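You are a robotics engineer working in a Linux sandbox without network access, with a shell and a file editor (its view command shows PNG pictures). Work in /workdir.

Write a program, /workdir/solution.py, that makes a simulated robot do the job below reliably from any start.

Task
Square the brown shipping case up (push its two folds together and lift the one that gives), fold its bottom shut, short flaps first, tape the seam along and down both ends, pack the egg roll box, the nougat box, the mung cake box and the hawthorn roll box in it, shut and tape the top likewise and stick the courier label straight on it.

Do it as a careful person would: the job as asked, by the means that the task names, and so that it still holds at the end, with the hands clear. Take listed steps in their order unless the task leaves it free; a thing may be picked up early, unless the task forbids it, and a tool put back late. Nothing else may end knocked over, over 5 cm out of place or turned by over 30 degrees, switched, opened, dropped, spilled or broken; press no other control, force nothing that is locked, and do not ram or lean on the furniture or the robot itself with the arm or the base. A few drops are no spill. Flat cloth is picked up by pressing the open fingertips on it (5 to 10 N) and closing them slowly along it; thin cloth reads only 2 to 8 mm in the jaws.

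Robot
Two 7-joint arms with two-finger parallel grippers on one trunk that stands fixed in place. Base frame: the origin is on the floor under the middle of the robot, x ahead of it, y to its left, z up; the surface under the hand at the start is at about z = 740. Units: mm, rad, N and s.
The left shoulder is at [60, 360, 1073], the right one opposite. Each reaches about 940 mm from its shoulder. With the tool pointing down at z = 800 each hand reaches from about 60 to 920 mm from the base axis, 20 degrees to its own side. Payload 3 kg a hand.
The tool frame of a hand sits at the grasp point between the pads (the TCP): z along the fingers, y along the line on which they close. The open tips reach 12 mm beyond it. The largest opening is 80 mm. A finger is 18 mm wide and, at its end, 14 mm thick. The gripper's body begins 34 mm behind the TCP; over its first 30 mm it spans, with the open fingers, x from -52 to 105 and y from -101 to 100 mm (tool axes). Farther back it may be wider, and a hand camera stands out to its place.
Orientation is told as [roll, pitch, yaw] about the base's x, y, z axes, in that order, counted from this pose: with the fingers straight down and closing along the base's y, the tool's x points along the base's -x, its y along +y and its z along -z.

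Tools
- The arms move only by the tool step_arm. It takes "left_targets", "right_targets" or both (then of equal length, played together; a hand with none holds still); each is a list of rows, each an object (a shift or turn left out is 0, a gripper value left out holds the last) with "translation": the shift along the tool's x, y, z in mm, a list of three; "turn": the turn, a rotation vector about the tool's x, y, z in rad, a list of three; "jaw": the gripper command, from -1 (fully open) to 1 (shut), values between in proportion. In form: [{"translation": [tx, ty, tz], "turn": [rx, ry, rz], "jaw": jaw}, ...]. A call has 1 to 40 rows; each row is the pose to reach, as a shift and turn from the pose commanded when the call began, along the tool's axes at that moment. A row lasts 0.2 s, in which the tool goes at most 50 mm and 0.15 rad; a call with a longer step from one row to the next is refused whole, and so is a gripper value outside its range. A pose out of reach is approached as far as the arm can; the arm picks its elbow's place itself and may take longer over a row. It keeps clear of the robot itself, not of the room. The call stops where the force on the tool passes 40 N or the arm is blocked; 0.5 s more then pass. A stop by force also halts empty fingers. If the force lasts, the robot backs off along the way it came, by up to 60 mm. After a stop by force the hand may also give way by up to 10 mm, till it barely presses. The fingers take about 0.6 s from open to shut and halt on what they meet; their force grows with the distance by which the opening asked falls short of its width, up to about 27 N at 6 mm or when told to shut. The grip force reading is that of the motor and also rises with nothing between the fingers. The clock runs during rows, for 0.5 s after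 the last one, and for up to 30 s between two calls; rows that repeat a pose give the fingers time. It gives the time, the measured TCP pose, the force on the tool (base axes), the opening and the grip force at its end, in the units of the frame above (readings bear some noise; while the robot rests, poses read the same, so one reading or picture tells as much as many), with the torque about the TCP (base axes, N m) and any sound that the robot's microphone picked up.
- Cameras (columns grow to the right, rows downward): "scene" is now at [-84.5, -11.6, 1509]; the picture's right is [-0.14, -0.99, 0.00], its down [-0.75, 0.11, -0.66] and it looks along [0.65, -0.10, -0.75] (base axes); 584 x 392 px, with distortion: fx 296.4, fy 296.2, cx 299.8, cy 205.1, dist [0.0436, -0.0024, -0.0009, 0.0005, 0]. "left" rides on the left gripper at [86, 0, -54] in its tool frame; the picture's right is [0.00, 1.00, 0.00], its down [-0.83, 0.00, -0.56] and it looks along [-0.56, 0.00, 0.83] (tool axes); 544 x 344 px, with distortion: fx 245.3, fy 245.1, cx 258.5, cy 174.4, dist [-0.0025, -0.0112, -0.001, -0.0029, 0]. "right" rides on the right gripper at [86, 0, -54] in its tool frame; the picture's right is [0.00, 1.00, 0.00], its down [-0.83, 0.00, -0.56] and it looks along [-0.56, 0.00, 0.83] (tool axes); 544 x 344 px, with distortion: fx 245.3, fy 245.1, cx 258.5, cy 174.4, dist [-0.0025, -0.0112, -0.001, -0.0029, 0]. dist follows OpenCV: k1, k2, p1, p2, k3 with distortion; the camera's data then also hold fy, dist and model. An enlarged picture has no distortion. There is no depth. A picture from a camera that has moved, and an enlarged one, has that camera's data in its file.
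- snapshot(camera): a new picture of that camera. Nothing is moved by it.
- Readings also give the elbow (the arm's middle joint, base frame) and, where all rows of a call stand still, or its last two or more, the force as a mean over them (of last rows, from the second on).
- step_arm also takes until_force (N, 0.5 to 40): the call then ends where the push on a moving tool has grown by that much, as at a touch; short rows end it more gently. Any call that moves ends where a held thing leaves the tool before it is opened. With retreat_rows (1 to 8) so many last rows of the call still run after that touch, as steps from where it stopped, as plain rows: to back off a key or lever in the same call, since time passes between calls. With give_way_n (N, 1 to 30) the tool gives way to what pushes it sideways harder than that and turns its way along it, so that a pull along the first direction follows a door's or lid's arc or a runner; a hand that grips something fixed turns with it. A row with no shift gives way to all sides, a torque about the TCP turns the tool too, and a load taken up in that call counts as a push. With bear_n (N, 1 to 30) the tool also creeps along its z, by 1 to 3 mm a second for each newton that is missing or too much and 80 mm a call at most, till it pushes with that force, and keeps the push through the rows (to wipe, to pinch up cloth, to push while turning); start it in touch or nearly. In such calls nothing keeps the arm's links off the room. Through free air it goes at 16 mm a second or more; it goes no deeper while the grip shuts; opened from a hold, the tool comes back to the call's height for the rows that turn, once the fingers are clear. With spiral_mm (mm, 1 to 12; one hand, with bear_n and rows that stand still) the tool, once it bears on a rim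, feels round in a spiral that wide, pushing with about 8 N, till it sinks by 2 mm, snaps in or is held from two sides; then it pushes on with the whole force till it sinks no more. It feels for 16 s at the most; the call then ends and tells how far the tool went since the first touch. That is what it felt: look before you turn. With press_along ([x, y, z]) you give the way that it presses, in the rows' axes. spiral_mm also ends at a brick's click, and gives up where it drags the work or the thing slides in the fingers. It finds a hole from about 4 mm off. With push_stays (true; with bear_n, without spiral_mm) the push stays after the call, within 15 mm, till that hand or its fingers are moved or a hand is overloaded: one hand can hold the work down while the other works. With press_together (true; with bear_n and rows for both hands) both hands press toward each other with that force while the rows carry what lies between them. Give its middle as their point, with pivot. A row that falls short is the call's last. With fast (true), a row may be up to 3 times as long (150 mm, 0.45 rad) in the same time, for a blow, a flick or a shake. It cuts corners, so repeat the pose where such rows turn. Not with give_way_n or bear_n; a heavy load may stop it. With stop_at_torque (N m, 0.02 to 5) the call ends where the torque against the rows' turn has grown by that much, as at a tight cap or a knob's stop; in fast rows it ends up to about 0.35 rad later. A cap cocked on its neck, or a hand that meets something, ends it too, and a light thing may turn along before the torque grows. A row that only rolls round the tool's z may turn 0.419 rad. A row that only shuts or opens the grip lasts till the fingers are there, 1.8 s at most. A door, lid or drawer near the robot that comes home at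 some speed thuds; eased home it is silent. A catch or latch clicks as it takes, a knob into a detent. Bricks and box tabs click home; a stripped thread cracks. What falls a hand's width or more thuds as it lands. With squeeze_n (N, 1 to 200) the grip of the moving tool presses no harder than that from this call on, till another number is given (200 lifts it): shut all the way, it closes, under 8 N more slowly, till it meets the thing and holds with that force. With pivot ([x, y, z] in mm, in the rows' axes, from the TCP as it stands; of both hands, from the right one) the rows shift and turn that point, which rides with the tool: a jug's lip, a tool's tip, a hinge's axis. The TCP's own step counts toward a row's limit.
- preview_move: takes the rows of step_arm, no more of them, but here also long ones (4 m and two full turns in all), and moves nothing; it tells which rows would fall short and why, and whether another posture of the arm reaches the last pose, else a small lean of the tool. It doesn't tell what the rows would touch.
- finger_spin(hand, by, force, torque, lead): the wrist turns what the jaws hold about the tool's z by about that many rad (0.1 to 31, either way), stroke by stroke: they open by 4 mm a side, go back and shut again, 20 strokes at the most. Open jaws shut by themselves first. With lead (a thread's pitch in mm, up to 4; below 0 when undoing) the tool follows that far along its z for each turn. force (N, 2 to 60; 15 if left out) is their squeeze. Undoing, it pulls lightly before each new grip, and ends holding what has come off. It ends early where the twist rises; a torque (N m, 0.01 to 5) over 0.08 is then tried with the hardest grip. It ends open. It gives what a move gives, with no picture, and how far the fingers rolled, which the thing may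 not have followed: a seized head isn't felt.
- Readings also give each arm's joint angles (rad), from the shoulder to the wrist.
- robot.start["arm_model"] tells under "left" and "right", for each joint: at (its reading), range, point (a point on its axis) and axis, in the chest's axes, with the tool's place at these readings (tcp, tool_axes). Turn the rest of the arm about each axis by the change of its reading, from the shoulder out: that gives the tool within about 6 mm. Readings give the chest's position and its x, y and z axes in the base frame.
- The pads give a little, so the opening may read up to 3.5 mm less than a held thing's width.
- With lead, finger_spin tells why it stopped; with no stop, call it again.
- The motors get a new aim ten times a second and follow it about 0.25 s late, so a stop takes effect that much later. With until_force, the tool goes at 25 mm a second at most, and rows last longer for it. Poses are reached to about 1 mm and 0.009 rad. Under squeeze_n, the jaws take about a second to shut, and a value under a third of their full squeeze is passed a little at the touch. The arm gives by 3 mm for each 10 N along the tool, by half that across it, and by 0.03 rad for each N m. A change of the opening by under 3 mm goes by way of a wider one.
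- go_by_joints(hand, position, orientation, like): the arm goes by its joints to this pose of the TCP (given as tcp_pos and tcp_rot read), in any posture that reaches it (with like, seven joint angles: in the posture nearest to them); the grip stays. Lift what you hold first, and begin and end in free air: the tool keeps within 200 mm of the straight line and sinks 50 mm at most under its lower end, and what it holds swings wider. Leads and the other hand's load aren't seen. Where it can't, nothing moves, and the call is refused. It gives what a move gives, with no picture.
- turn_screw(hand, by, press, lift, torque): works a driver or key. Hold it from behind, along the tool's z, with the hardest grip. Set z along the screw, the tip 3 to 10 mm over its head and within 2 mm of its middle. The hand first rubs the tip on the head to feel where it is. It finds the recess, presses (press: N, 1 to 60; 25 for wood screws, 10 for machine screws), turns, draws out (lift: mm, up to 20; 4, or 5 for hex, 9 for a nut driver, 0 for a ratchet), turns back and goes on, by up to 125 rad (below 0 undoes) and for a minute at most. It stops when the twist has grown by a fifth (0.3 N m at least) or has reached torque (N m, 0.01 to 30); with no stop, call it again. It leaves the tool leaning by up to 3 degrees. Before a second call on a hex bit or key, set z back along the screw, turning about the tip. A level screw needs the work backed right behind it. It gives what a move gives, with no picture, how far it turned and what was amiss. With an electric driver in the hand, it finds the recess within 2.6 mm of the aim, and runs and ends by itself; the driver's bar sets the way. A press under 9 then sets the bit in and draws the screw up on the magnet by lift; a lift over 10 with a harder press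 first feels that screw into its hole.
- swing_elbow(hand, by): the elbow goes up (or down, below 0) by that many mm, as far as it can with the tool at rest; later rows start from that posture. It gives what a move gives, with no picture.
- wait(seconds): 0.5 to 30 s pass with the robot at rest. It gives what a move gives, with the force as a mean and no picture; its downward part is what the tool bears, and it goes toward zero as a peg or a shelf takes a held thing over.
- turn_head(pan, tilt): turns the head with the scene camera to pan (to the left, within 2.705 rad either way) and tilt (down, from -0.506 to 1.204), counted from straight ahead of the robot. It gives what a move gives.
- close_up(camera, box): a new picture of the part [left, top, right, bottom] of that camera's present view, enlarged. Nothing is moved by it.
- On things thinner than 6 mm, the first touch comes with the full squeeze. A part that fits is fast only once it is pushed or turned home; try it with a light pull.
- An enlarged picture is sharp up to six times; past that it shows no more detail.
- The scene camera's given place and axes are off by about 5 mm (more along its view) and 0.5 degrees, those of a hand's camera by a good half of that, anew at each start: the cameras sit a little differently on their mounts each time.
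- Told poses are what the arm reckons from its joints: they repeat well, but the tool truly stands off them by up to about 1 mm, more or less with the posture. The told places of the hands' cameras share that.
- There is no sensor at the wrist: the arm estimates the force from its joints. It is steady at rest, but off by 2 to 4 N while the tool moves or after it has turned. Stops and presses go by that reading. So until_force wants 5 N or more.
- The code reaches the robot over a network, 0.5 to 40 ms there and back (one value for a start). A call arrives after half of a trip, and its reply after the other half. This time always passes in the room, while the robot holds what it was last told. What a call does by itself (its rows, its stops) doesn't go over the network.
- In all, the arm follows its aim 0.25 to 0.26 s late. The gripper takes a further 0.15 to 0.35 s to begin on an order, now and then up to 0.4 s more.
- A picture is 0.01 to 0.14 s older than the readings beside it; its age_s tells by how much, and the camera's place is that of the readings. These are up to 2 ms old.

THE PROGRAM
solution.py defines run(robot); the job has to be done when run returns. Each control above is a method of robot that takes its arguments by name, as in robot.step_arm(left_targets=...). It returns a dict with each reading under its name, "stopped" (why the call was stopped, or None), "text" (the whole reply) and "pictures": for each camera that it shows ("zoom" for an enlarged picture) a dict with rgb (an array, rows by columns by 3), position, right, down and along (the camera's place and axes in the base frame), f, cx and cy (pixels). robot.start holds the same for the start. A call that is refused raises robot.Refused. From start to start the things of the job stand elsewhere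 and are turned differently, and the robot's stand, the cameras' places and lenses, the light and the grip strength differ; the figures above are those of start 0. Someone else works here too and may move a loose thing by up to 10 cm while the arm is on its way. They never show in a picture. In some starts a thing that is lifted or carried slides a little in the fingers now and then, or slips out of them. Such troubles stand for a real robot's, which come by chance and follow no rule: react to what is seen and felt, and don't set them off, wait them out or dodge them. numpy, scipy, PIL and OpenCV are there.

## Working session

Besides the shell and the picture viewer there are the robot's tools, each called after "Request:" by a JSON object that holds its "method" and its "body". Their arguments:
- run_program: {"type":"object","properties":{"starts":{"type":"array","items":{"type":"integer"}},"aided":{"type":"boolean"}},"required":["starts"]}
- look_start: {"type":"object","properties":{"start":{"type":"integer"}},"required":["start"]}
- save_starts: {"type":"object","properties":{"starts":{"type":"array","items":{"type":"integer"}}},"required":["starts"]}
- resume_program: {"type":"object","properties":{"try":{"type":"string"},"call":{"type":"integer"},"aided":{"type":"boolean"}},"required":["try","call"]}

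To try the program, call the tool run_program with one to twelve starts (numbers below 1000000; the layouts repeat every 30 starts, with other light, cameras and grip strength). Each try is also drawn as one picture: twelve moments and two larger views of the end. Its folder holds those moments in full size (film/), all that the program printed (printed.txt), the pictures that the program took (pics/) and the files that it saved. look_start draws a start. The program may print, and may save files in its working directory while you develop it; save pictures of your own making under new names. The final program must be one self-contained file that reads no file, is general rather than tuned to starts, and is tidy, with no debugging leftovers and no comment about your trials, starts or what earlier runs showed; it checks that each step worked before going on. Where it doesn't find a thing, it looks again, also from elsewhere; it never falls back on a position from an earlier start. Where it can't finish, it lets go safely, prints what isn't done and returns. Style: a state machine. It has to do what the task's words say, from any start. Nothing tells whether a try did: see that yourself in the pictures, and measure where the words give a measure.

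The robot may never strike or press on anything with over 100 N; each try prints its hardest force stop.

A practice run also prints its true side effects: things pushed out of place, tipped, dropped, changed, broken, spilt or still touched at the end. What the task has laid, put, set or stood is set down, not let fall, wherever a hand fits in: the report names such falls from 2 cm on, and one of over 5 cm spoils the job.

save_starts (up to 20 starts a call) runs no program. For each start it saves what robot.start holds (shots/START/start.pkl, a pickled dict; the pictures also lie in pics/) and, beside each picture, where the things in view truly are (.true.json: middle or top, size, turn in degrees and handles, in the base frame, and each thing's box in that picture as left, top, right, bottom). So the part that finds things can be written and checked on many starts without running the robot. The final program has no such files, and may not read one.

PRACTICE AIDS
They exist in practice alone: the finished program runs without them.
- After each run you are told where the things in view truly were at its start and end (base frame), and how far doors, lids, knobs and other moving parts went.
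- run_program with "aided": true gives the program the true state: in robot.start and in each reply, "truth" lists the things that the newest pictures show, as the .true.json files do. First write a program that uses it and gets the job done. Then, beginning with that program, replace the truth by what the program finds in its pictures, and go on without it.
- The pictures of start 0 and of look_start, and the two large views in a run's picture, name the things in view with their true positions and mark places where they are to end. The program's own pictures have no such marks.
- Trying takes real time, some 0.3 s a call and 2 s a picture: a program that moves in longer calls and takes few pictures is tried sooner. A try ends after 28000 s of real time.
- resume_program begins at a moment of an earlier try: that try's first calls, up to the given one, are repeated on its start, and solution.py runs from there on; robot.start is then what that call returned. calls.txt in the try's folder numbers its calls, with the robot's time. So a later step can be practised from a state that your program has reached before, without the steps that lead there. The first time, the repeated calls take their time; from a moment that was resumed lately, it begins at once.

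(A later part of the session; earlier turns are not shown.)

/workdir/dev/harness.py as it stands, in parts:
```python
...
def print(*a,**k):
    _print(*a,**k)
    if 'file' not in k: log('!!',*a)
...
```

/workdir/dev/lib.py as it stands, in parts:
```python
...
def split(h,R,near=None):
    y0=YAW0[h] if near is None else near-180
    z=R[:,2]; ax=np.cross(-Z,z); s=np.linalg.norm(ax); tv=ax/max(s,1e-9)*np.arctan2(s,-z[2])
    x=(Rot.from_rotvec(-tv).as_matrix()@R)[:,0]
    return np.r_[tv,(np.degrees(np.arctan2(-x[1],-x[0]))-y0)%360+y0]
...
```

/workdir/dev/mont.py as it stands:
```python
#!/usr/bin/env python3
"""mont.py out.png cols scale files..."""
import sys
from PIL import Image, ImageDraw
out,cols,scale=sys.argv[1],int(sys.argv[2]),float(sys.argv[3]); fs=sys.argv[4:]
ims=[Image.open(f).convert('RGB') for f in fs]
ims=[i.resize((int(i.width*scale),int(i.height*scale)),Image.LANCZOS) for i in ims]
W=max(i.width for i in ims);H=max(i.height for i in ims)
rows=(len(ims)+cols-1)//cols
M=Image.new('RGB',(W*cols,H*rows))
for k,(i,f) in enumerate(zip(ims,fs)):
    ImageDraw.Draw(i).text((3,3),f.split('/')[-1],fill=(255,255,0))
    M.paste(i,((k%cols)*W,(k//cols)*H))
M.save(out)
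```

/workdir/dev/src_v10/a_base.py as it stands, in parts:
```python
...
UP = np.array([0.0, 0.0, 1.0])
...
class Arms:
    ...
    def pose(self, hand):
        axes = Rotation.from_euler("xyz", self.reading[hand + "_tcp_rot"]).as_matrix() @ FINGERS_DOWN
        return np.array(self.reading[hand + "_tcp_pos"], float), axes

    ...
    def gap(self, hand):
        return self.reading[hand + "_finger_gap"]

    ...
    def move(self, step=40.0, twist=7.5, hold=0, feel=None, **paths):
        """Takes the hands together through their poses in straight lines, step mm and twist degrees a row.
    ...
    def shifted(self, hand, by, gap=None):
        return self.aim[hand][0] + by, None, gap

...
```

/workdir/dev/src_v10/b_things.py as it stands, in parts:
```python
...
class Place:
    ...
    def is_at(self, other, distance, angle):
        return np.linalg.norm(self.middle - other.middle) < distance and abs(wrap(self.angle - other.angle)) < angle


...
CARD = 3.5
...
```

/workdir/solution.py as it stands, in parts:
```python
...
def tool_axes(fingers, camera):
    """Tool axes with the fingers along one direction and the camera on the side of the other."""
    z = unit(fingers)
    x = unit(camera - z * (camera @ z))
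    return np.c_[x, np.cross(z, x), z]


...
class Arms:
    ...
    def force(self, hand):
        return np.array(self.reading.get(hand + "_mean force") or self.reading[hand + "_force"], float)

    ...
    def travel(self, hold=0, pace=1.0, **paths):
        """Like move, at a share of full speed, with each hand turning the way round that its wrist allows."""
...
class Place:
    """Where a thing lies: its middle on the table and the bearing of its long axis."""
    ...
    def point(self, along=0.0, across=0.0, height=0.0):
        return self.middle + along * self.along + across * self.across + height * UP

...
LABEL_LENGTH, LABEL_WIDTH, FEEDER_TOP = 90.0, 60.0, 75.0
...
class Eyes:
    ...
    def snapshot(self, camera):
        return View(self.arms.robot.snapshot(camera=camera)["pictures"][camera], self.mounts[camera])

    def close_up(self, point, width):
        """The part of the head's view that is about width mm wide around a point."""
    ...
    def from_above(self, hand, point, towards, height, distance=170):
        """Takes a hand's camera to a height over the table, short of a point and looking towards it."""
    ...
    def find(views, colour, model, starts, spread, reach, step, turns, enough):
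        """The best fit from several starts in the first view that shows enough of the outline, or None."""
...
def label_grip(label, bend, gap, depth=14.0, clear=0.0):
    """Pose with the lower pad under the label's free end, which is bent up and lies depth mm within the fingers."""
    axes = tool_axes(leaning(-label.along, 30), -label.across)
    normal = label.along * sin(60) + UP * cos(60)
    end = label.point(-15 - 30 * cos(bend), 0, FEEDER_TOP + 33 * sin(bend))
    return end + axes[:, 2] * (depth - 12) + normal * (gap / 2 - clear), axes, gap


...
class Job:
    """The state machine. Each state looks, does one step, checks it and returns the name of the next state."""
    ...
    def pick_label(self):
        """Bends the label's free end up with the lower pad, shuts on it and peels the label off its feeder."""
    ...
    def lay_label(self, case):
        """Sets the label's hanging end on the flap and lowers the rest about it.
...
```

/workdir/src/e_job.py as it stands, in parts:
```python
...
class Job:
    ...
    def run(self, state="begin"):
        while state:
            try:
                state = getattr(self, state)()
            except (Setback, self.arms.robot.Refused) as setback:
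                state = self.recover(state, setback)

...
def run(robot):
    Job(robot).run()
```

View /tmp/chk0.png

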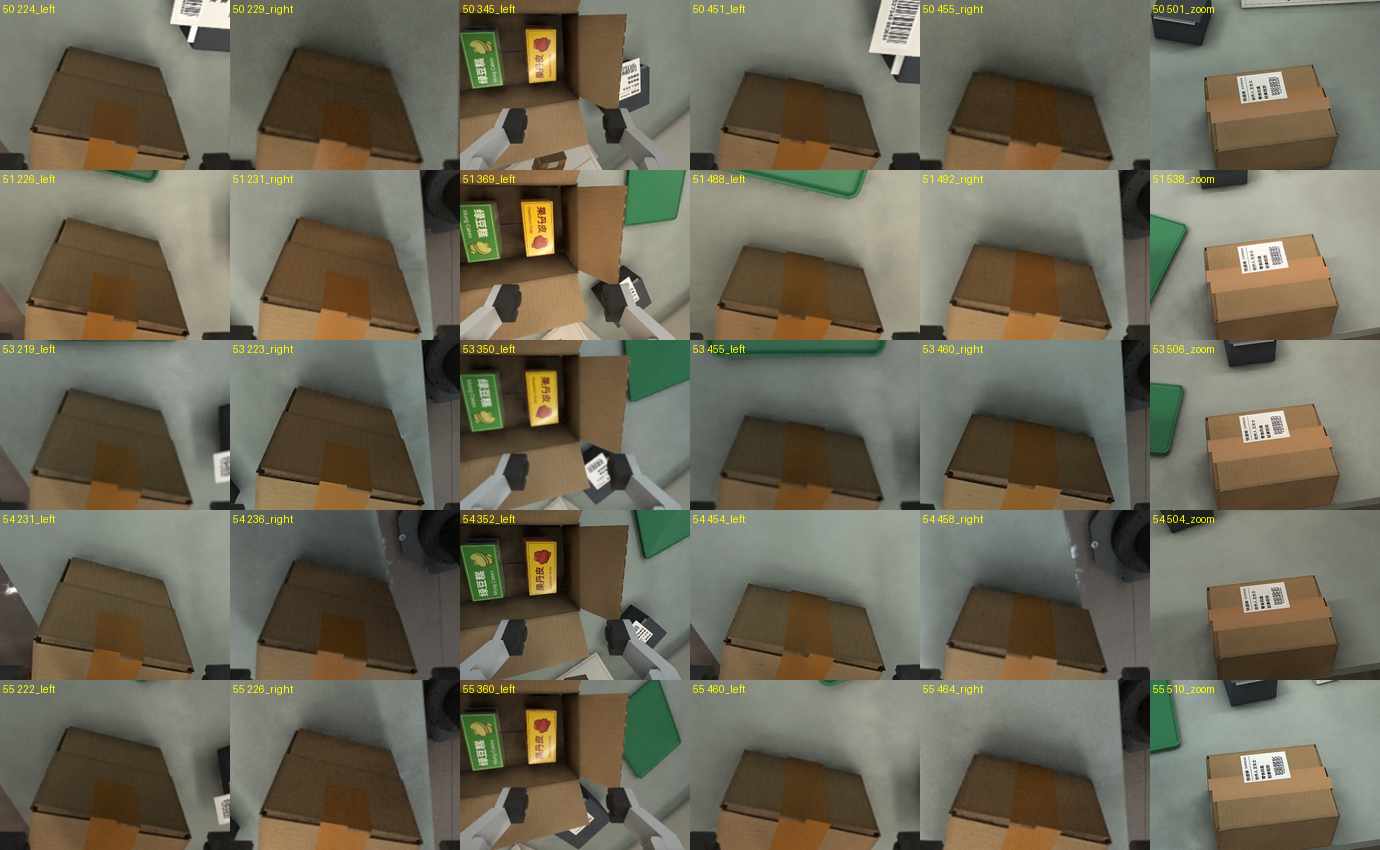

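View /tmp/chk1.png

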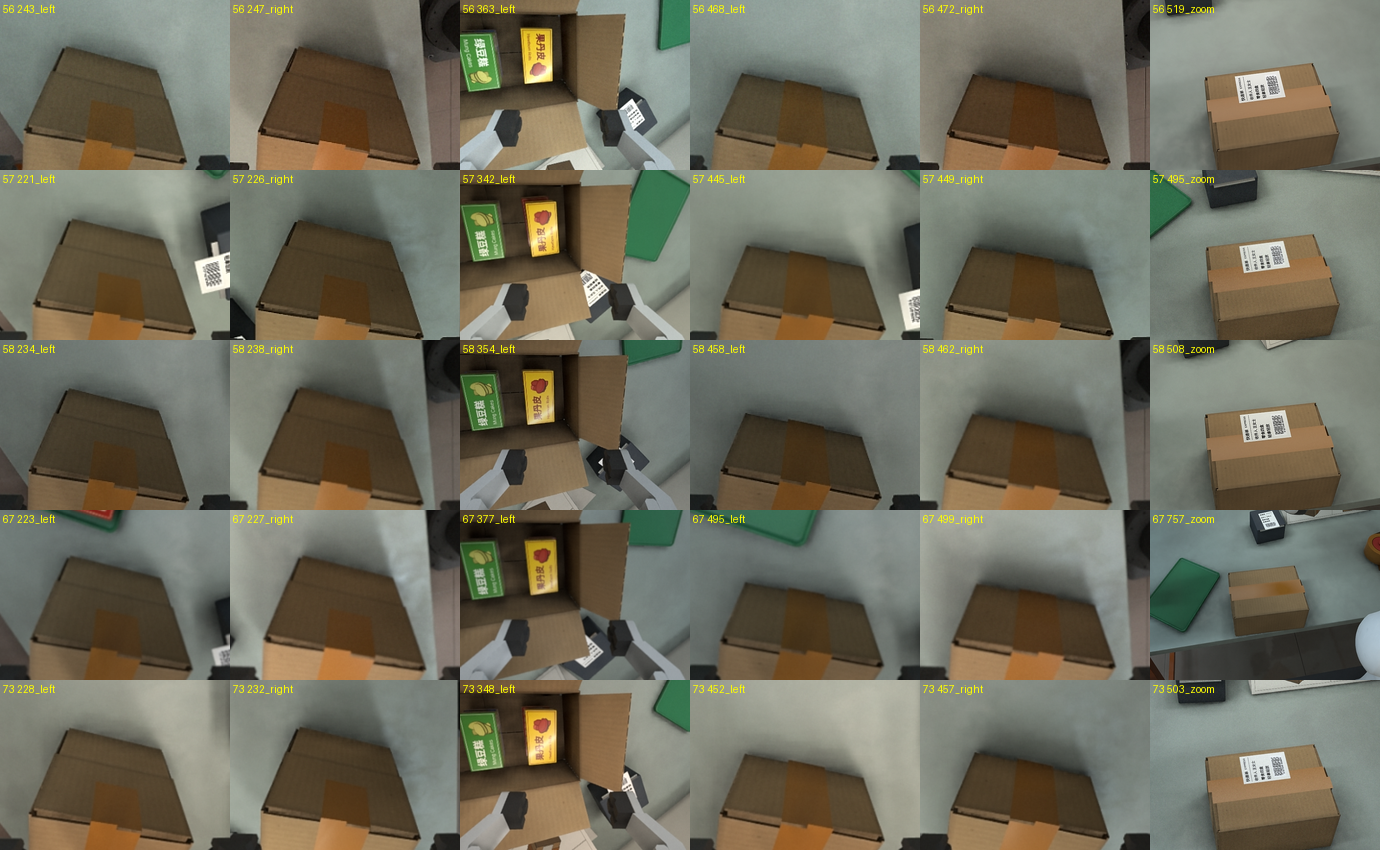

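View /tmp/chk2.png

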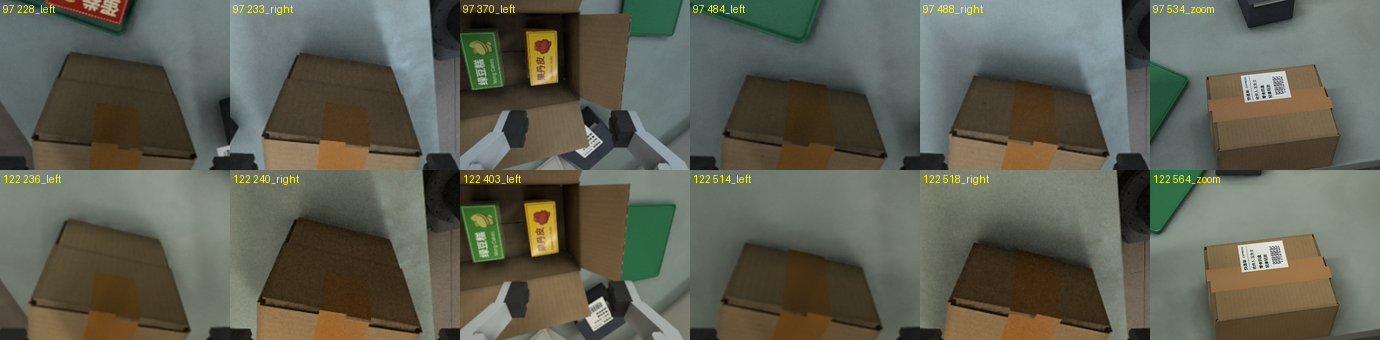

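```bash
cd /workdir && R=runs/086_start67/pics; ls $R/*.png | xargs -n1 basename | sed -n '/^49[0-9]/,/^56[0-9]/p' | tr '\n' ' '; python3 - <<'EOF'
import glob,subprocess
R='runs/086_start67/pics/'
fs=[f for f in sorted(glob.glob(R+'*.png')) if 505<=int(f.split('/')[-1][:3])<=572]
fs=fs[:8]+fs[-7:]
subprocess.run(['python3','dev/mont.py','/tmp/m.png','4','0.8',*fs])
EOF
sed -n 452,472p runs/086_start67/calls.txt | tr '\n' ';'
```

```text
491_zoom.png 492_zoom.png 495_left.png 499_right.png 502_zoom.png 512_zoom.png 513_zoom.png 515_right.png 516_right.png 518_right.png 520_right.png 526_zoom.png 535_zoom.png 537_right.png 541_right.png 548_zoom.png 549_zoom.png 552_right.png 556_right.png 559_zoom.png 560_zoom.png 452 932.6 s step_arm;453 934.0 s step_arm;454 935.4 s step_arm;455 940.9 s step_arm;456 942.0 s go_by_joints;457 942.7 s go_by_joints;458 942.7 s close_up;459 943.1 s close_up;460 945.6 s step_arm;461 945.6 s snapshot;462 945.6 s snapshot;463 949.5 s step_arm;464 949.5 s snapshot;465 950.6 s step_arm;466 950.7 s snapshot;467 951.5 s step_arm;468 953.2 s step_arm;469 958.7 s step_arm;470 963.1 s step_arm;471 963.1 s close_up;472 967.6 s step_arm;
```

View /tmp/m.png

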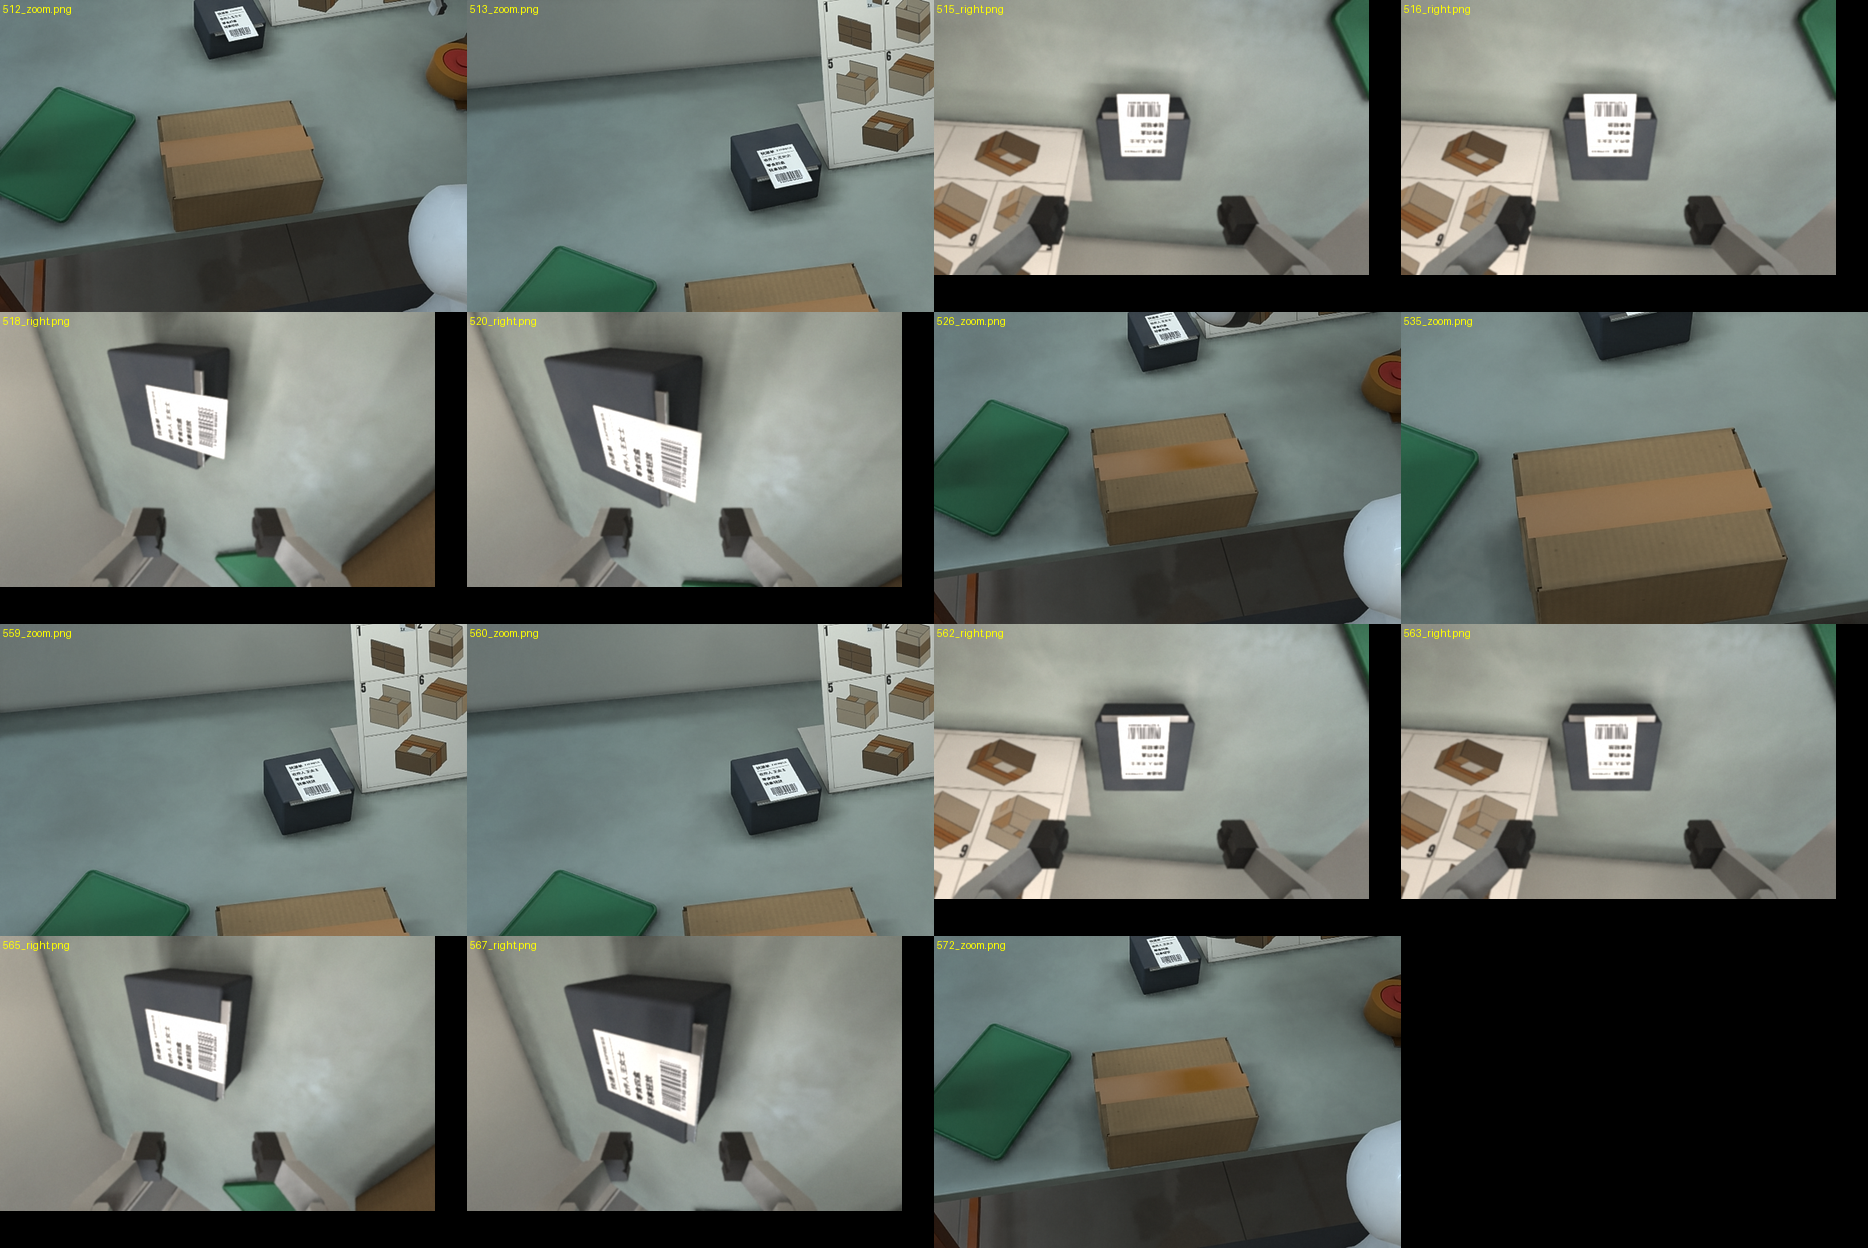

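```bash
cd /workdir && cat src/a_base.py | sed -n 60,232p && cat > dev/lab_dbg.py <<'EOF'


def run(robot):
    job = Job(robot)
    arms, eyes = job.arms, job.eyes
    p, axes = arms.pose("right")
    angle = np.degrees(np.arctan2(axes[1, 2], axes[0, 2]))
    guess = Place([0, 0], angle)
    label = Place((p - label_grip(guess, 0, 46, -15, 8)[0])[:2], angle)
    print("label", label.middle, label.angle, "pose err", p - label_grip(label, 0, 46, -15, 8)[0])

    def show(what):
        r = robot.snapshot(camera="right")
        print(what, np.round(arms.pose("right")[0], 1), arms.gap("right"), r.get("right_force"), r.get("right_finger_force"))
        eyes.close_up(label.point(height=90), 260)

    show("before")
    arms.move(right=label_grip(label, 0, 46, 14, 5), step=6, hold=1)
    show("in")
    arms.move(right=[label_grip(label, bend, 46) for bend in range(0, 61, 15)]
              + [label_grip(label, 60, gap) for gap in (38, 30, 22, 14, 7, 0)], step=4, hold=5)
    show("shut")
    for up in (8, 8, 9, 15, 20, 40, 40):
        arms.move(right=arms.shifted("right", up * UP), step=8)
        show("up")
EOF
cat src/*.py dev/lab_dbg.py > solution.py; python3 -m py_compile solution.py
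```

```text
def turn(axis, angle):
    return Rotation.from_rotvec(unit(axis) * np.radians(angle)).as_matrix()


def at_height(p, z):
    return np.array([p[0], p[1], z], float)


def tool_axes(fingers, camera):
    """Tool axes with the fingers along one direction and the camera on the side of the other."""
    z = unit(fingers)
    x = unit(camera - z * (camera @ z))
    return np.c_[x, np.cross(z, x), z]


def leaning(towards, angle):
    """Direction of fingers that point down while the wrist leans towards a level direction."""
    return -UP * cos(angle) - towards * sin(angle)


def lean_and_yaw(axes, lowest_yaw):
    """Splits tool axes into a lean (rotation vector) and a yaw within one turn above lowest_yaw."""
    normal = np.cross(-UP, axes[:, 2])
    size = np.linalg.norm(normal)
    lean = normal / max(size, 1e-9) * np.arctan2(size, -axes[2, 2])
    camera = Rotation.from_rotvec(-lean).apply(axes[:, 0])
    return np.r_[lean, np.radians((bearing(-camera) - lowest_yaw) % 360 + lowest_yaw)]


def from_lean_and_yaw(w):
    return (Rotation.from_rotvec(w[:3]) * Rotation.from_rotvec(UP * w[3])).as_matrix() @ FINGERS_DOWN


# ---------------------------------------------------------------- arms

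class Arms:
    """Moves the hands through poses in the base frame and keeps track of what was last commanded."""

    REST = {"left": ([420.0, 340.0, 1040.0], [0.0, -0.5, 0.0, 2.7, 0.0, 1.0, 0.0]),
            "right": ([430.0, -480.0, 1040.0], [-0.3, -0.4, 0.0, 2.6, 0.0, 1.0, -0.3])}
    LOWEST_YAW = {"left": -240, "right": -110}

    def __init__(self, robot):
        self.robot = robot
        self.reading = robot.start
        self.aim = {hand: self.pose(hand) for hand in HANDS}
        self.sounds = []

    def pose(self, hand):
        axes = Rotation.from_euler("xyz", self.reading[hand + "_tcp_rot"]).as_matrix() @ FINGERS_DOWN
        return np.array(self.reading[hand + "_tcp_pos"], float), axes

    def force(self, hand):
        return np.array(self.reading.get(hand + "_mean force") or self.reading[hand + "_force"], float)

    def gap(self, hand):
        return self.reading[hand + "_finger_gap"]

    def call(self, control, **arguments):
        """Uses a control of the robot; a refusal gives None."""
        try:
            self.reading = getattr(self.robot, control)(**arguments)
        except self.robot.Refused:
            return None
        self.sounds += str(self.reading.get("heard") or "").replace(",", " ").split()
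        return self.reading

    def swing(self, hand, pose, posture):
        """Goes to a pose by the joints, to the posture nearest to the given one; tells whether there was a way."""
        with warnings.catch_warnings():
            warnings.simplefilter("ignore")
            angles = Rotation.from_matrix(pose[1] @ FINGERS_DOWN).as_euler("xyz")
        reply = self.call("go_by_joints", hand=hand, position=[float(v) for v in pose[0]],
                          orientation=angles.tolist(), like=list(posture))
        if not reply:
            return False
        if reply["stopped"]:
            self.aim[hand] = self.pose(hand)
            raise Setback(f"the {hand} arm was stopped ({reply['stopped']})")
        self.aim[hand] = np.array(pose[0], float), pose[1]
        return True

    def move(self, step=40.0, twist=7.5, hold=0, feel=None, **paths):
        """Takes the hands together through their poses in straight lines, step mm and twist degrees a row.

        With feel (N), the move ends at a touch; the result tells whether it did."""
        def line(start, end):
            rotation = Rotation.from_matrix(start[1].T @ end[1]).as_rotvec()
            count = max(np.linalg.norm(end[0] - start[0]) / step, np.degrees(np.linalg.norm(rotation)) / twist)
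            return count, lambda k: start[1] @ Rotation.from_rotvec(rotation * k).as_matrix()

        rows = self._rows(paths, lambda hand: line)
        return self._play({hand: r + r[-1:] * hold for hand, r in rows.items()}, feel)

    def travel(self, hold=0, pace=1.0, **paths):
        """Like move, at a share of full speed, with each hand turning the way round that its wrist allows."""
        def way_of(hand):
            offset = self.aim[hand][0] - SHOULDER[hand]
            roll = np.degrees(self.reading[hand + "_joint angles"][6])
            now = [lean_and_yaw(self.aim[hand][1], bearing(offset) - SIDE[hand] * roll - 180)]

            def line(start, end):
                before = now[0]
                after = before if end[1] is start[1] else lean_and_yaw(end[1], self.LOWEST_YAW[hand])
                now[0] = after
                angle = np.linalg.norm(after[:3] - before[:3]) + abs(after[3] - before[3])
                count = max(np.linalg.norm(end[0] - start[0]) / 42, angle / 0.135) / pace
                return count, lambda k: from_lean_and_yaw(before + (after - before) * k)
            return line

        rows = self._rows(paths, way_of)
        self._play({hand: r + r[-1:] * hold for hand, r in rows.items()}, None)

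    def _rows(self, paths, way_of):
        paths = {hand: path if isinstance(path, list) else [path] for hand, path in paths.items()}
        lines = {hand: way_of(hand) for hand in paths}
        now = {hand: self.aim[hand] for hand in paths}
        rows = {hand: [] for hand in paths}
        for i in range(max(map(len, paths.values()))):
            legs = {}
            for hand, path in paths.items():
                p, axes, gap = (*path[i], None)[:3] if i < len(path) else (None, None, None)
                end = now[hand][0] if p is None else np.array(p, float), now[hand][1] if axes is None else axes
                legs[hand] = (now[hand][0], end[0], gap, *lines[hand](now[hand], end))
                now[hand] = end
            count = max(1, *(int(np.ceil(leg[3] - 1e-6)) for leg in legs.values()))
            for hand, (start, end, gap, _, axes_at) in legs.items():
                rows[hand] += [(start + (end - start) * k / count, axes_at(k / count), gap)
                               for k in range(1, count + 1)]
        return rows

    def _play(self, rows, feel):
        while any(rows.values()):
            count = min(40, *map(len, rows.values()))
            for hand in rows:
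                for k in range(count):
                    if Rotation.from_matrix(self.aim[hand][1].T @ rows[hand][k][1]).magnitude() > 2.8:
                        count = k
                        break
            arguments = {"until_force": feel} if feel else {}
            for hand in rows:
                origin, own = self.aim[hand]
                arguments[hand + "_targets"] = [
                    {"translation": (own.T @ (p - origin)).tolist(),
                     "turn": Rotation.from_matrix(own.T @ axes).as_rotvec().tolist(),
                     **({} if gap is None else {"jaw": float(1 - gap / 40)})}
                    for p, axes, gap in rows[hand][:count]]
            reply = need(self.call("step_arm", **arguments), "the robot refused a move")
            short = "out of reach" in reply["text"]
            missed = max(np.linalg.norm(self.pose(hand)[0] - rows[hand][count - 1][0]) for hand in rows)
            for hand in rows:
                self.aim[hand] = self.pose(hand) if reply["stopped"] or short else rows[hand][count - 1][:2]
                rows[hand] = rows[hand][count:]
            if reply["stopped"] and feel:
                return True
            if reply["stopped"] or short and missed > 8:
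                raise Setback(f"a move was cut short ({reply['stopped'] or 'out of reach'})")
        return False

    def shifted(self, hand, by, gap=None):
        return self.aim[hand][0] + by, None, gap

    def grip(self, hand, gap):
        self.move(hold=6, **{hand: (None, None, gap)})
        return self.gap(hand)

    def rest(self, *hands):
        """Takes hands that are in free air up and back to their own sides."""
        self.travel(**{hand: [(at_height(self.aim[hand][0], max(self.aim[hand][0][2], 1000)), None),
                              (self.REST[hand][0], FINGERS_DOWN, 80)] for hand in hands})
        for hand in hands:
            self.swing(hand, (self.REST[hand][0], FINGERS_DOWN), self.REST[hand][1])
```

Request:
{"method": "resume_program", "body": {"try": "086_start67", "call": 467}}

```text
start 67: the program ran to its end; ended at 967 s after 30 calls; force stops 0; side effects: order label is still touched; picture: runs/087_start67/film.png
truly, at the start (base frame, mm): brown shipping case middle [496.0, -237.0, 742.0], turned -54.0 degrees; egg roll box middle [513.0, 72.0, 767.0], turned 149.0 degrees; brown shipping case inside top [460.0, -263.0, 818.0], turned -54.0 degrees; nougat box middle [560.0, 141.0, 763.0], turned 144.0 degrees; mung cake box middle [415.0, 138.0, 765.0], turned 143.0 degrees; hawthorn roll box middle [462.0, 207.0, 766.0], turned 148.0 degrees; courier label middle [689.0, -215.0, 815.0], turned -82.0 degrees; green order tray middle [488.0, 140.0, 746.0], turned 56.0 degrees; brown shipping case left top flap middle [545.0, -159.0, 748.0], turned to 0.0 degrees (shut 90.0, open 0.0); brown shipping case back wall middle [584.0, -359.0, 751.0], turned to 178.0 degrees (shut 90.0, open 0.0); brown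 shipping case back top flap middle [656.0, -307.0, 751.0], turned to 0.0 degrees (shut 90.0, open 0.0); brown shipping case back bottom flap middle [511.0, -411.0, 751.0], turned to 0.0 degrees (shut 90.0, open 0.0); brown shipping case front top flap middle [568.0, -185.0, 742.0], turned to 0.0 degrees (shut 90.0, open 0.0); brown shipping case left wall middle [476.0, -209.0, 748.0], turned to 2.0 degrees (shut 90.0, open 0.0); label feeder middle [727.0, -210.0, 777.0], turned -82.0 degrees; brown shipping case front bottom flap middle [424.0, -289.0, 742.0], turned to 0.0 degrees (shut 90.0, open 0.0)
truly, at the end (base frame, mm): brown shipping case middle [454.0, -147.0, 792.0], turned -90.0 degrees; egg roll box middle [376.0, -89.0, 766.0], turned -179.0 degrees; brown shipping case inside top [378.0, -147.0, 748.0], turned -90.0 degrees; nougat box middle [376.0, -192.0, 762.0], turned -179.0 degrees; mung cake box middle [377.0, -189.0, 794.0], turned -180.0 degrees; hawthorn roll box middle [376.0, -98.0, 803.0], turned -179.0 degrees; courier label middle [681.0, -217.0, 941.0], turned -82.0 degrees; label feeder middle [727.0, -210.0, 777.0], turned -82.0 degrees; brown shipping case front top flap middle [416.0, -147.0, 843.0], turned to 90.1 degrees (shut 90.0, open 0.0); brown shipping case left top flap middle [379.0, -76.0, 839.0], turned to 89.8 degrees (shut 90.0, open 0.0); brown shipping case front bottom flap middle [416.0, -147.0, 742.0], turned to 90.0 degrees (shut 90.0, open 0.0); brown shipping case back top flap middle [339.0, -153.0, 843.0], turned to 90.1 degrees (shut 90.0, open 0.0); green order tray middle [488.0, 140.0, 746.0], turned 56.0 degrees; shipping case leaflet middle [857.0, -513.0, 873.0], turned -86.0 degrees; brown shipping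 case left wall middle [378.0, -38.0, 792.0], turned to 87.6 degrees (shut 90.0, open 0.0); brown shipping case left bottom flap middle [379.0, -76.0, 745.0], turned to 89.7 degrees (shut 90.0, open 0.0)
truly, parts that move: brown shipping case left top flap turns from 90 (shut) to 0 (open) degrees: 0 at the start, -59.2 to 102.7 on the way, 89.8 at the end; brown shipping case back wall turns from 90 (shut) to 0 (open) degrees: 178 at the start, 45.7 to 178 on the way, 92.4 at the end; brown shipping case back top flap turns from 90 (shut) to 0 (open) degrees: 0 at the start, -87.9 to 90.3 on the way, 90.1 at the end; brown shipping case back bottom flap turns from 90 (shut) to 0 (open) degrees: 0 at the start, -63.8 to 90.4 on the way, 90 at the end; brown shipping case front top flap turns from 90 (shut) to 0 (open) degrees: 0 at the start, -87.1 to 90.4 on the way, 90.1 at the end; brown shipping case left wall turns from 90 (shut) to 0 (open) degrees: 2 at the start, 2 to 134.3 on the way, 87.6 at the end; brown shipping case front bottom flap turns from 90 (shut) to 0 (open) degrees: 0 at the start, -62.8 to 90.3 on the way, 90 at the end; brown shipping case left bottom flap turns from 90 (shut) to 0 (open) degrees: 0 at the start, 0 to 117.4 on the way, 89.7 at the end
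label [ 688.88523427 -215.59943012  740.        ] 7.830760506423553 pose err [ 0.         0.        -0.1826859]
before [ 643.8 -221.8  845.7] 46.0 None None
in [ 660.6 -219.9  822.2] 46.0 None None
shut [ 660.4 -219.7  842. ] 0.2 None None
up [ 660.3 -219.   850.1] 0.2 None None
up [ 660.4 -219.1  857.6] 0.2 None None
up [ 660.1 -219.4  866.9] 0.2 None None
up [ 660.  -219.3  881.9] 0.2 None None
up [ 660.2 -219.5  901.4] 0.2 None None
up [ 659.8 -218.9  941.5] 0.2 None None
up [ 660.1 -219.5  980.9] 0.2 None None
```

```bash
cd /workdir
cat > dev/lab_dbg.py <<'EOF'


def run(robot):
    job = Job(robot)
    arms, eyes = job.arms, job.eyes
    p, axes = arms.pose("right")
    angle = np.degrees(np.arctan2(axes[1, 2], axes[0, 2]))
    guess = Place([0, 0], angle)
    label = first = Place((p - label_grip(guess, 0, 46, -15, 8)[0])[:2], angle)

    def truth(what):
        eyes.close_up(first.point(height=110), 330)
        print(what, np.round(arms.pose("right")[0], 1), arms.gap("right"), arms.force("right"), arms.reading["text"][:100].replace("\n", " "))

    arms.move(right=label_grip(label, 0, 46, 14, 5), step=6, hold=1)
    arms.move(right=[label_grip(label, bend, 46) for bend in range(0, 61, 15)]
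              + [label_grip(label, 60, gap) for gap in (38, 30, 22, 14, 7, 0)], step=4, hold=5)
    arms.move(right=[arms.shifted("right", 25 * UP), arms.shifted("right", 140 * UP)], step=8)
    robot.snapshot(camera="right")
    truth("lifted")
    seen = eyes.find([eyes.close_up(first.point(height=FEEDER_TOP), 400)], "label", label_shape,
                     [[*first.middle[:2], first.angle, FEEDER_TOP]], [20, 20, 15, 0.5], 60, 10, range(-30, 31, 15), 0.85)
    print("on feeder", seen)
    if seen is None:
        return
    label = Place(seen[:2], seen[2])
    eyes.from_above("right", label.middle, label.angle, 290, 130)
    label = eyes.label(label)
    print("label", label.middle, label.angle)

    def tip(along, height):
        return label.point(along, 0, FEEDER_TOP + 12 + height), tool_axes(-UP, -label.along), 26

    arms.travel(right=[tip(0, 100), tip(0, 10)])
    arms.move(right=tip(0, -1), step=2, hold=2)
    truth("pressed")
    arms.move(right=tip(-18, -1), step=2, hold=2)
    truth("dragged")
    arms.move(right=tip(-18, 60), step=10)
    eyes.from_above("right", label.middle, label.angle, 290, 130)
    label = eyes.label(label)
    print("label", label.middle, label.angle)
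EOF
cat src/*.py dev/lab_dbg.py > solution.py; python3 -m py_compile solution.py; python3 dev/mont.py /tmp/m.png 5 0.6 $(ls runs/087_start67/pics/*.png | tail -20)
```

```text
(no output)
```

Request:
{"method": "resume_program", "body": {"try": "086_start67", "call": 467}}

```text
start 67: the program ran to its end; ended at 963 s after 7 calls; force stops 0; side effects: order label is still touched; picture: runs/088_start67/film.png
truly, at the start (base frame, mm): brown shipping case middle [496.0, -237.0, 742.0], turned -54.0 degrees; egg roll box middle [513.0, 72.0, 767.0], turned 149.0 degrees; brown shipping case inside top [460.0, -263.0, 818.0], turned -54.0 degrees; nougat box middle [560.0, 141.0, 763.0], turned 144.0 degrees; mung cake box middle [415.0, 138.0, 765.0], turned 143.0 degrees; hawthorn roll box middle [462.0, 207.0, 766.0], turned 148.0 degrees; courier label middle [689.0, -215.0, 815.0], turned -82.0 degrees; green order tray middle [488.0, 140.0, 746.0], turned 56.0 degrees; brown shipping case left top flap middle [545.0, -159.0, 748.0], turned to 0.0 degrees (shut 90.0, open 0.0); brown shipping case back wall middle [584.0, -359.0, 751.0], turned to 178.0 degrees (shut 90.0, open 0.0); brown shipping case back top flap middle [656.0, -307.0, 751.0], turned to 0.0 degrees (shut 90.0, open 0.0); brown shipping case back bottom flap middle [511.0, -411.0, 751.0], turned to 0.0 degrees (shut 90.0, open 0.0); brown shipping case front top flap middle [568.0, -185.0, 742.0], turned to 0.0 degrees (shut 90.0, open 0.0); brown shipping case left wall middle [476.0, -209.0, 748.0], turned to 2.0 degrees (shut 90.0, open 0.0); label feeder middle [727.0, -210.0, 777.0], turned -82.0 degrees; brown shipping case front bottom flap middle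 [424.0, -289.0, 742.0], turned to 0.0 degrees (shut 90.0, open 0.0)
truly, at the end (base frame, mm): brown shipping case middle [454.0, -147.0, 792.0], turned -90.0 degrees; courier label middle [680.0, -216.0, 942.0], turned -82.0 degrees; label feeder middle [726.0, -210.0, 777.0], turned -82.0 degrees; brown shipping case front top flap middle [416.0, -147.0, 843.0], turned to 90.1 degrees (shut 90.0, open 0.0); brown shipping case left top flap middle [379.0, -76.0, 839.0], turned to 89.8 degrees (shut 90.0, open 0.0); brown shipping case back top flap middle [339.0, -153.0, 843.0], turned to 90.1 degrees (shut 90.0, open 0.0); green order tray middle [488.0, 140.0, 746.0], turned 56.0 degrees; shipping case leaflet middle [857.0, -513.0, 873.0], turned -86.0 degrees; brown shipping case left wall middle [378.0, -38.0, 792.0], turned to 87.6 degrees (shut 90.0, open 0.0); brown shipping case back wall middle [301.0, -152.0, 792.0], turned to 92.4 degrees (shut 90.0, open 0.0)
truly, parts that move: brown shipping case left top flap turns from 90 (shut) to 0 (open) degrees: 0 at the start, 0 to 89.8 on the way, 89.8 at the end; brown shipping case back wall turns from 90 (shut) to 0 (open) degrees: 178 at the start, 92.4 to 178 on the way, 92.4 at the end; brown shipping case back top flap turns from 90 (shut) to 0 (open) degrees: 0 at the start, 0 to 90.1 on the way, 90.1 at the end; brown shipping case back bottom flap turns from 90 (shut) to 0 (open) degrees: 0 at the start, 0 to 0 on the way, 0 at the end; brown shipping case front top flap turns from 90 (shut) to 0 (open) degrees: 0 at the start, 0 to 90.1 on the way, 90.1 at the end; brown shipping case left wall turns from 90 (shut) to 0 (open) degrees: 2 at the start, 2 to 87.6 on the way, 87.6 at the end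; brown shipping case front bottom flap turns from 90 (shut) to 0 (open) degrees: 0 at the start, 0 to 90 on the way, 90 at the end; brown shipping case right top flap turns from 90 (shut) to 0 (open) degrees: 89.8 at the start, 89.8 to 89.8 on the way, 89.8 at the end
lifted [ 659.9 -219.5  981.7] 0.2 [ 1.8 -1.8 -0.7] time_s: 963.0 left_tcp_pos: [420.0, 340.0, 1040.2] left_tcp_rot: [0.0, 0.002, 0.002] left_force: [-1
on feeder None
```

```bash
cd /workdir && cat dev/src_v10/*.py > solution.py; python3 dev/mont.py /tmp/m2.png 4 0.7 $(ls runs/088_start67/pics/*.png | tail -12)
```

```text
(no output)
```

View /tmp/m.png

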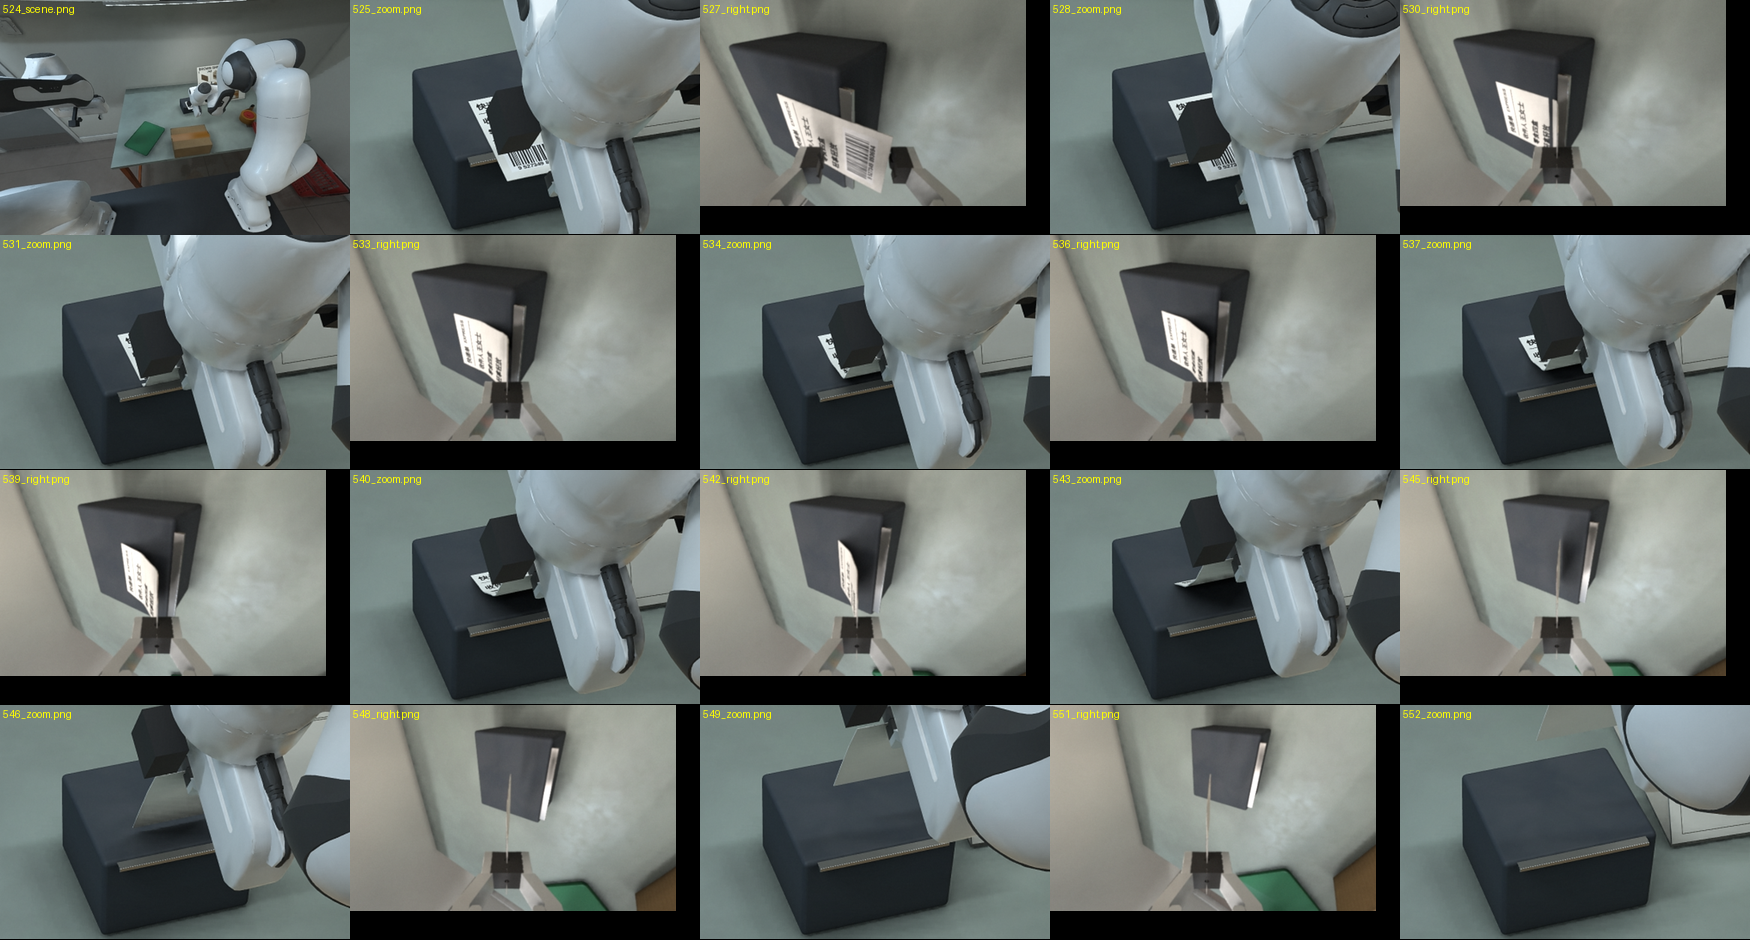

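View /tmp/m2.png

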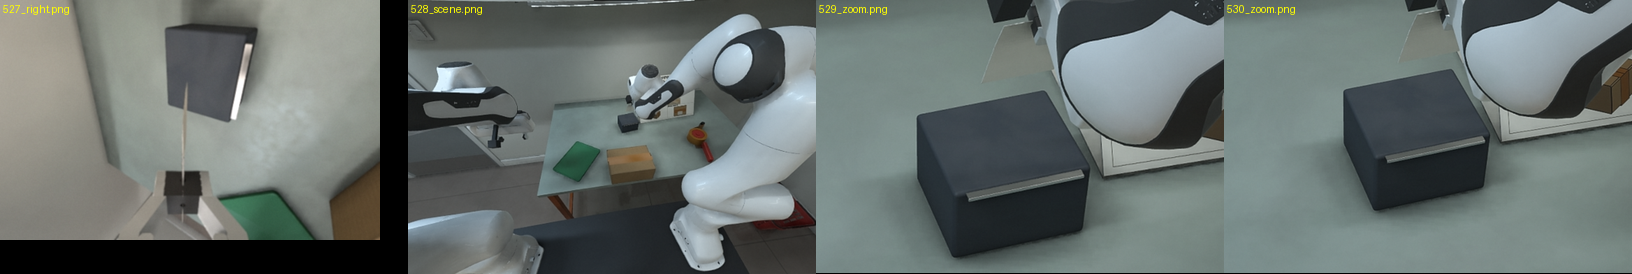

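```bash
cd /workdir && cat > dev/lab_dbg.py <<'EOF'


def run(robot):
    job = Job(robot)
    arms, eyes = job.arms, job.eyes
    p, axes = arms.pose("right")
    angle = np.degrees(np.arctan2(axes[1, 2], axes[0, 2]))
    guess = Place([0, 0], angle)
    label = first = Place((p - label_grip(guess, 0, 46, -15, 8)[0])[:2], angle)

    def truth(what):
        robot.snapshot(camera="right")
        print(what, np.round(arms.pose("right")[0], 1), arms.gap("right"), arms.force("right"))

    arms.move(right=label_grip(label, 0, 46, 14, 5), step=6, hold=1)
    arms.move(right=[label_grip(label, bend, 46) for bend in range(0, 61, 15)]
              + [label_grip(label, 60, gap) for gap in (38, 30, 22, 14, 7, 0)], step=4, hold=5)
    arms.move(right=[arms.shifted("right", 25 * UP), arms.shifted("right", 140 * UP)], step=8)
    job.lay_label(Place(first.point(16, 38)[:2], angle + 180, rim=FEEDER_TOP - CARD / 2))
    eyes.from_above("right", label.middle, label.angle, 290, 130)
    label = eyes.label(first)
    print("label", label.middle, label.angle)
    for depth in (0.5, 2.5):
        def tip(along, height):
            return label.point(along, 0, FEEDER_TOP + 12 + height), tool_axes(-UP, -label.along), 26

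        arms.travel(right=[tip(0, 100), tip(0, 10)])
        truth("above")
        arms.move(right=tip(0, -depth), step=2, hold=2)
        truth("pressed")
        arms.move(right=tip(-18, -depth), step=2, hold=2)
        truth("dragged")
        arms.move(right=tip(-18, 60), step=10)
        eyes.from_above("right", label.middle, label.angle, 290, 130)
        label = eyes.label(label)
        print("label", label.middle, label.angle)
        if label.is_at(first, 6, 10):
            break
    job.pick_label()
    truth("picked")
EOF
cat src/*.py dev/lab_dbg.py > solution.py; python3 -m py_compile solution.py; sed -n 1,58p src/b_things.py
```

```text
# ---------------------------------------------------------------- the things of the job

class Place:
    """Where a thing lies: its middle on the table and the bearing of its long axis."""

    def __init__(self, middle, angle, **more):
        self.middle = at_height(middle, TABLE)
        self.angle = float(angle)
        self.along = heading(angle)
        self.across = np.cross(UP, self.along)
        self.__dict__.update(more)

    def point(self, along=0.0, across=0.0, height=0.0):
        return self.middle + along * self.along + across * self.across + height * UP

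    def is_at(self, other, distance, angle):
        return np.linalg.norm(self.middle - other.middle) < distance and abs(wrap(self.angle - other.angle)) < angle


# The case: half lengths to the hinges of its flaps, and the heights of the long flaps' hinges.
CARD = 3.5
FLAP = 75.0
HALF_LONG, HALF_SHORT = 112.0, 77.0
RIM_BOTTOM_UP, RIM_UPRIGHT = 177.0, 103.7
SHORT_FLAP_DROP = 4.0
LONG_FLAP_HALF, SHORT_FLAP_HALF = 108.0, 71.5

# On the lying case, from the middle of its lower wall: the fold on the left and the hinge on the right.
FOLD, HINGE = 111.5, 108.5

# Angles of the far, near, right and left flaps, inward from upright.
OPEN, SPREAD, SHUT = (0, 0, 0, 0), (-44, -44, -30, -30), (90, 90, 90, 90)

# Where the work is done, within reach in every posture that the job needs: x, y, bearing, and the least
# distance from the table's near edge.
SPOTS = {"blank": (452, -286, -90, 45), "case": (468, -160, -120, 50), "roomy": (435, -228, -120, 45),
         "label": (377, -150, -90, 77), "gun": (535, -625, -12, 110), "box": (380, 230, 0, 70)}

# The tape gun, from the middle of its roll: where it is held, the end of its handle and its nose.
GUN_GRIP = (-71.0, -25.5, 29.0)
GUN_TAIL, GUN_NOSE = -186.0, 116.0

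# Its roller, from the place where it is held.
ROLLER_REACH, ROLLER_LEAD = 175.0, 32.5

# How far the tape runs down each end.
TAPE_LEG = 48.0

# The label bends at a third and two thirds of its length; it lies this high on its feeder.
LABEL_LENGTH, LABEL_WIDTH, FEEDER_TOP = 90.0, 60.0, 75.0

# The boxes in the order of packing, with their heights.
BOXES = {"egg roll box": 38, "nougat box": 30, "mung cake box": 34, "hawthorn roll box": 36}

# The two stacks in the case: the place along it, and the lean with which the gripper's body clears the nearer end.
STACKS = ((-47, 22), (35, -16))
```

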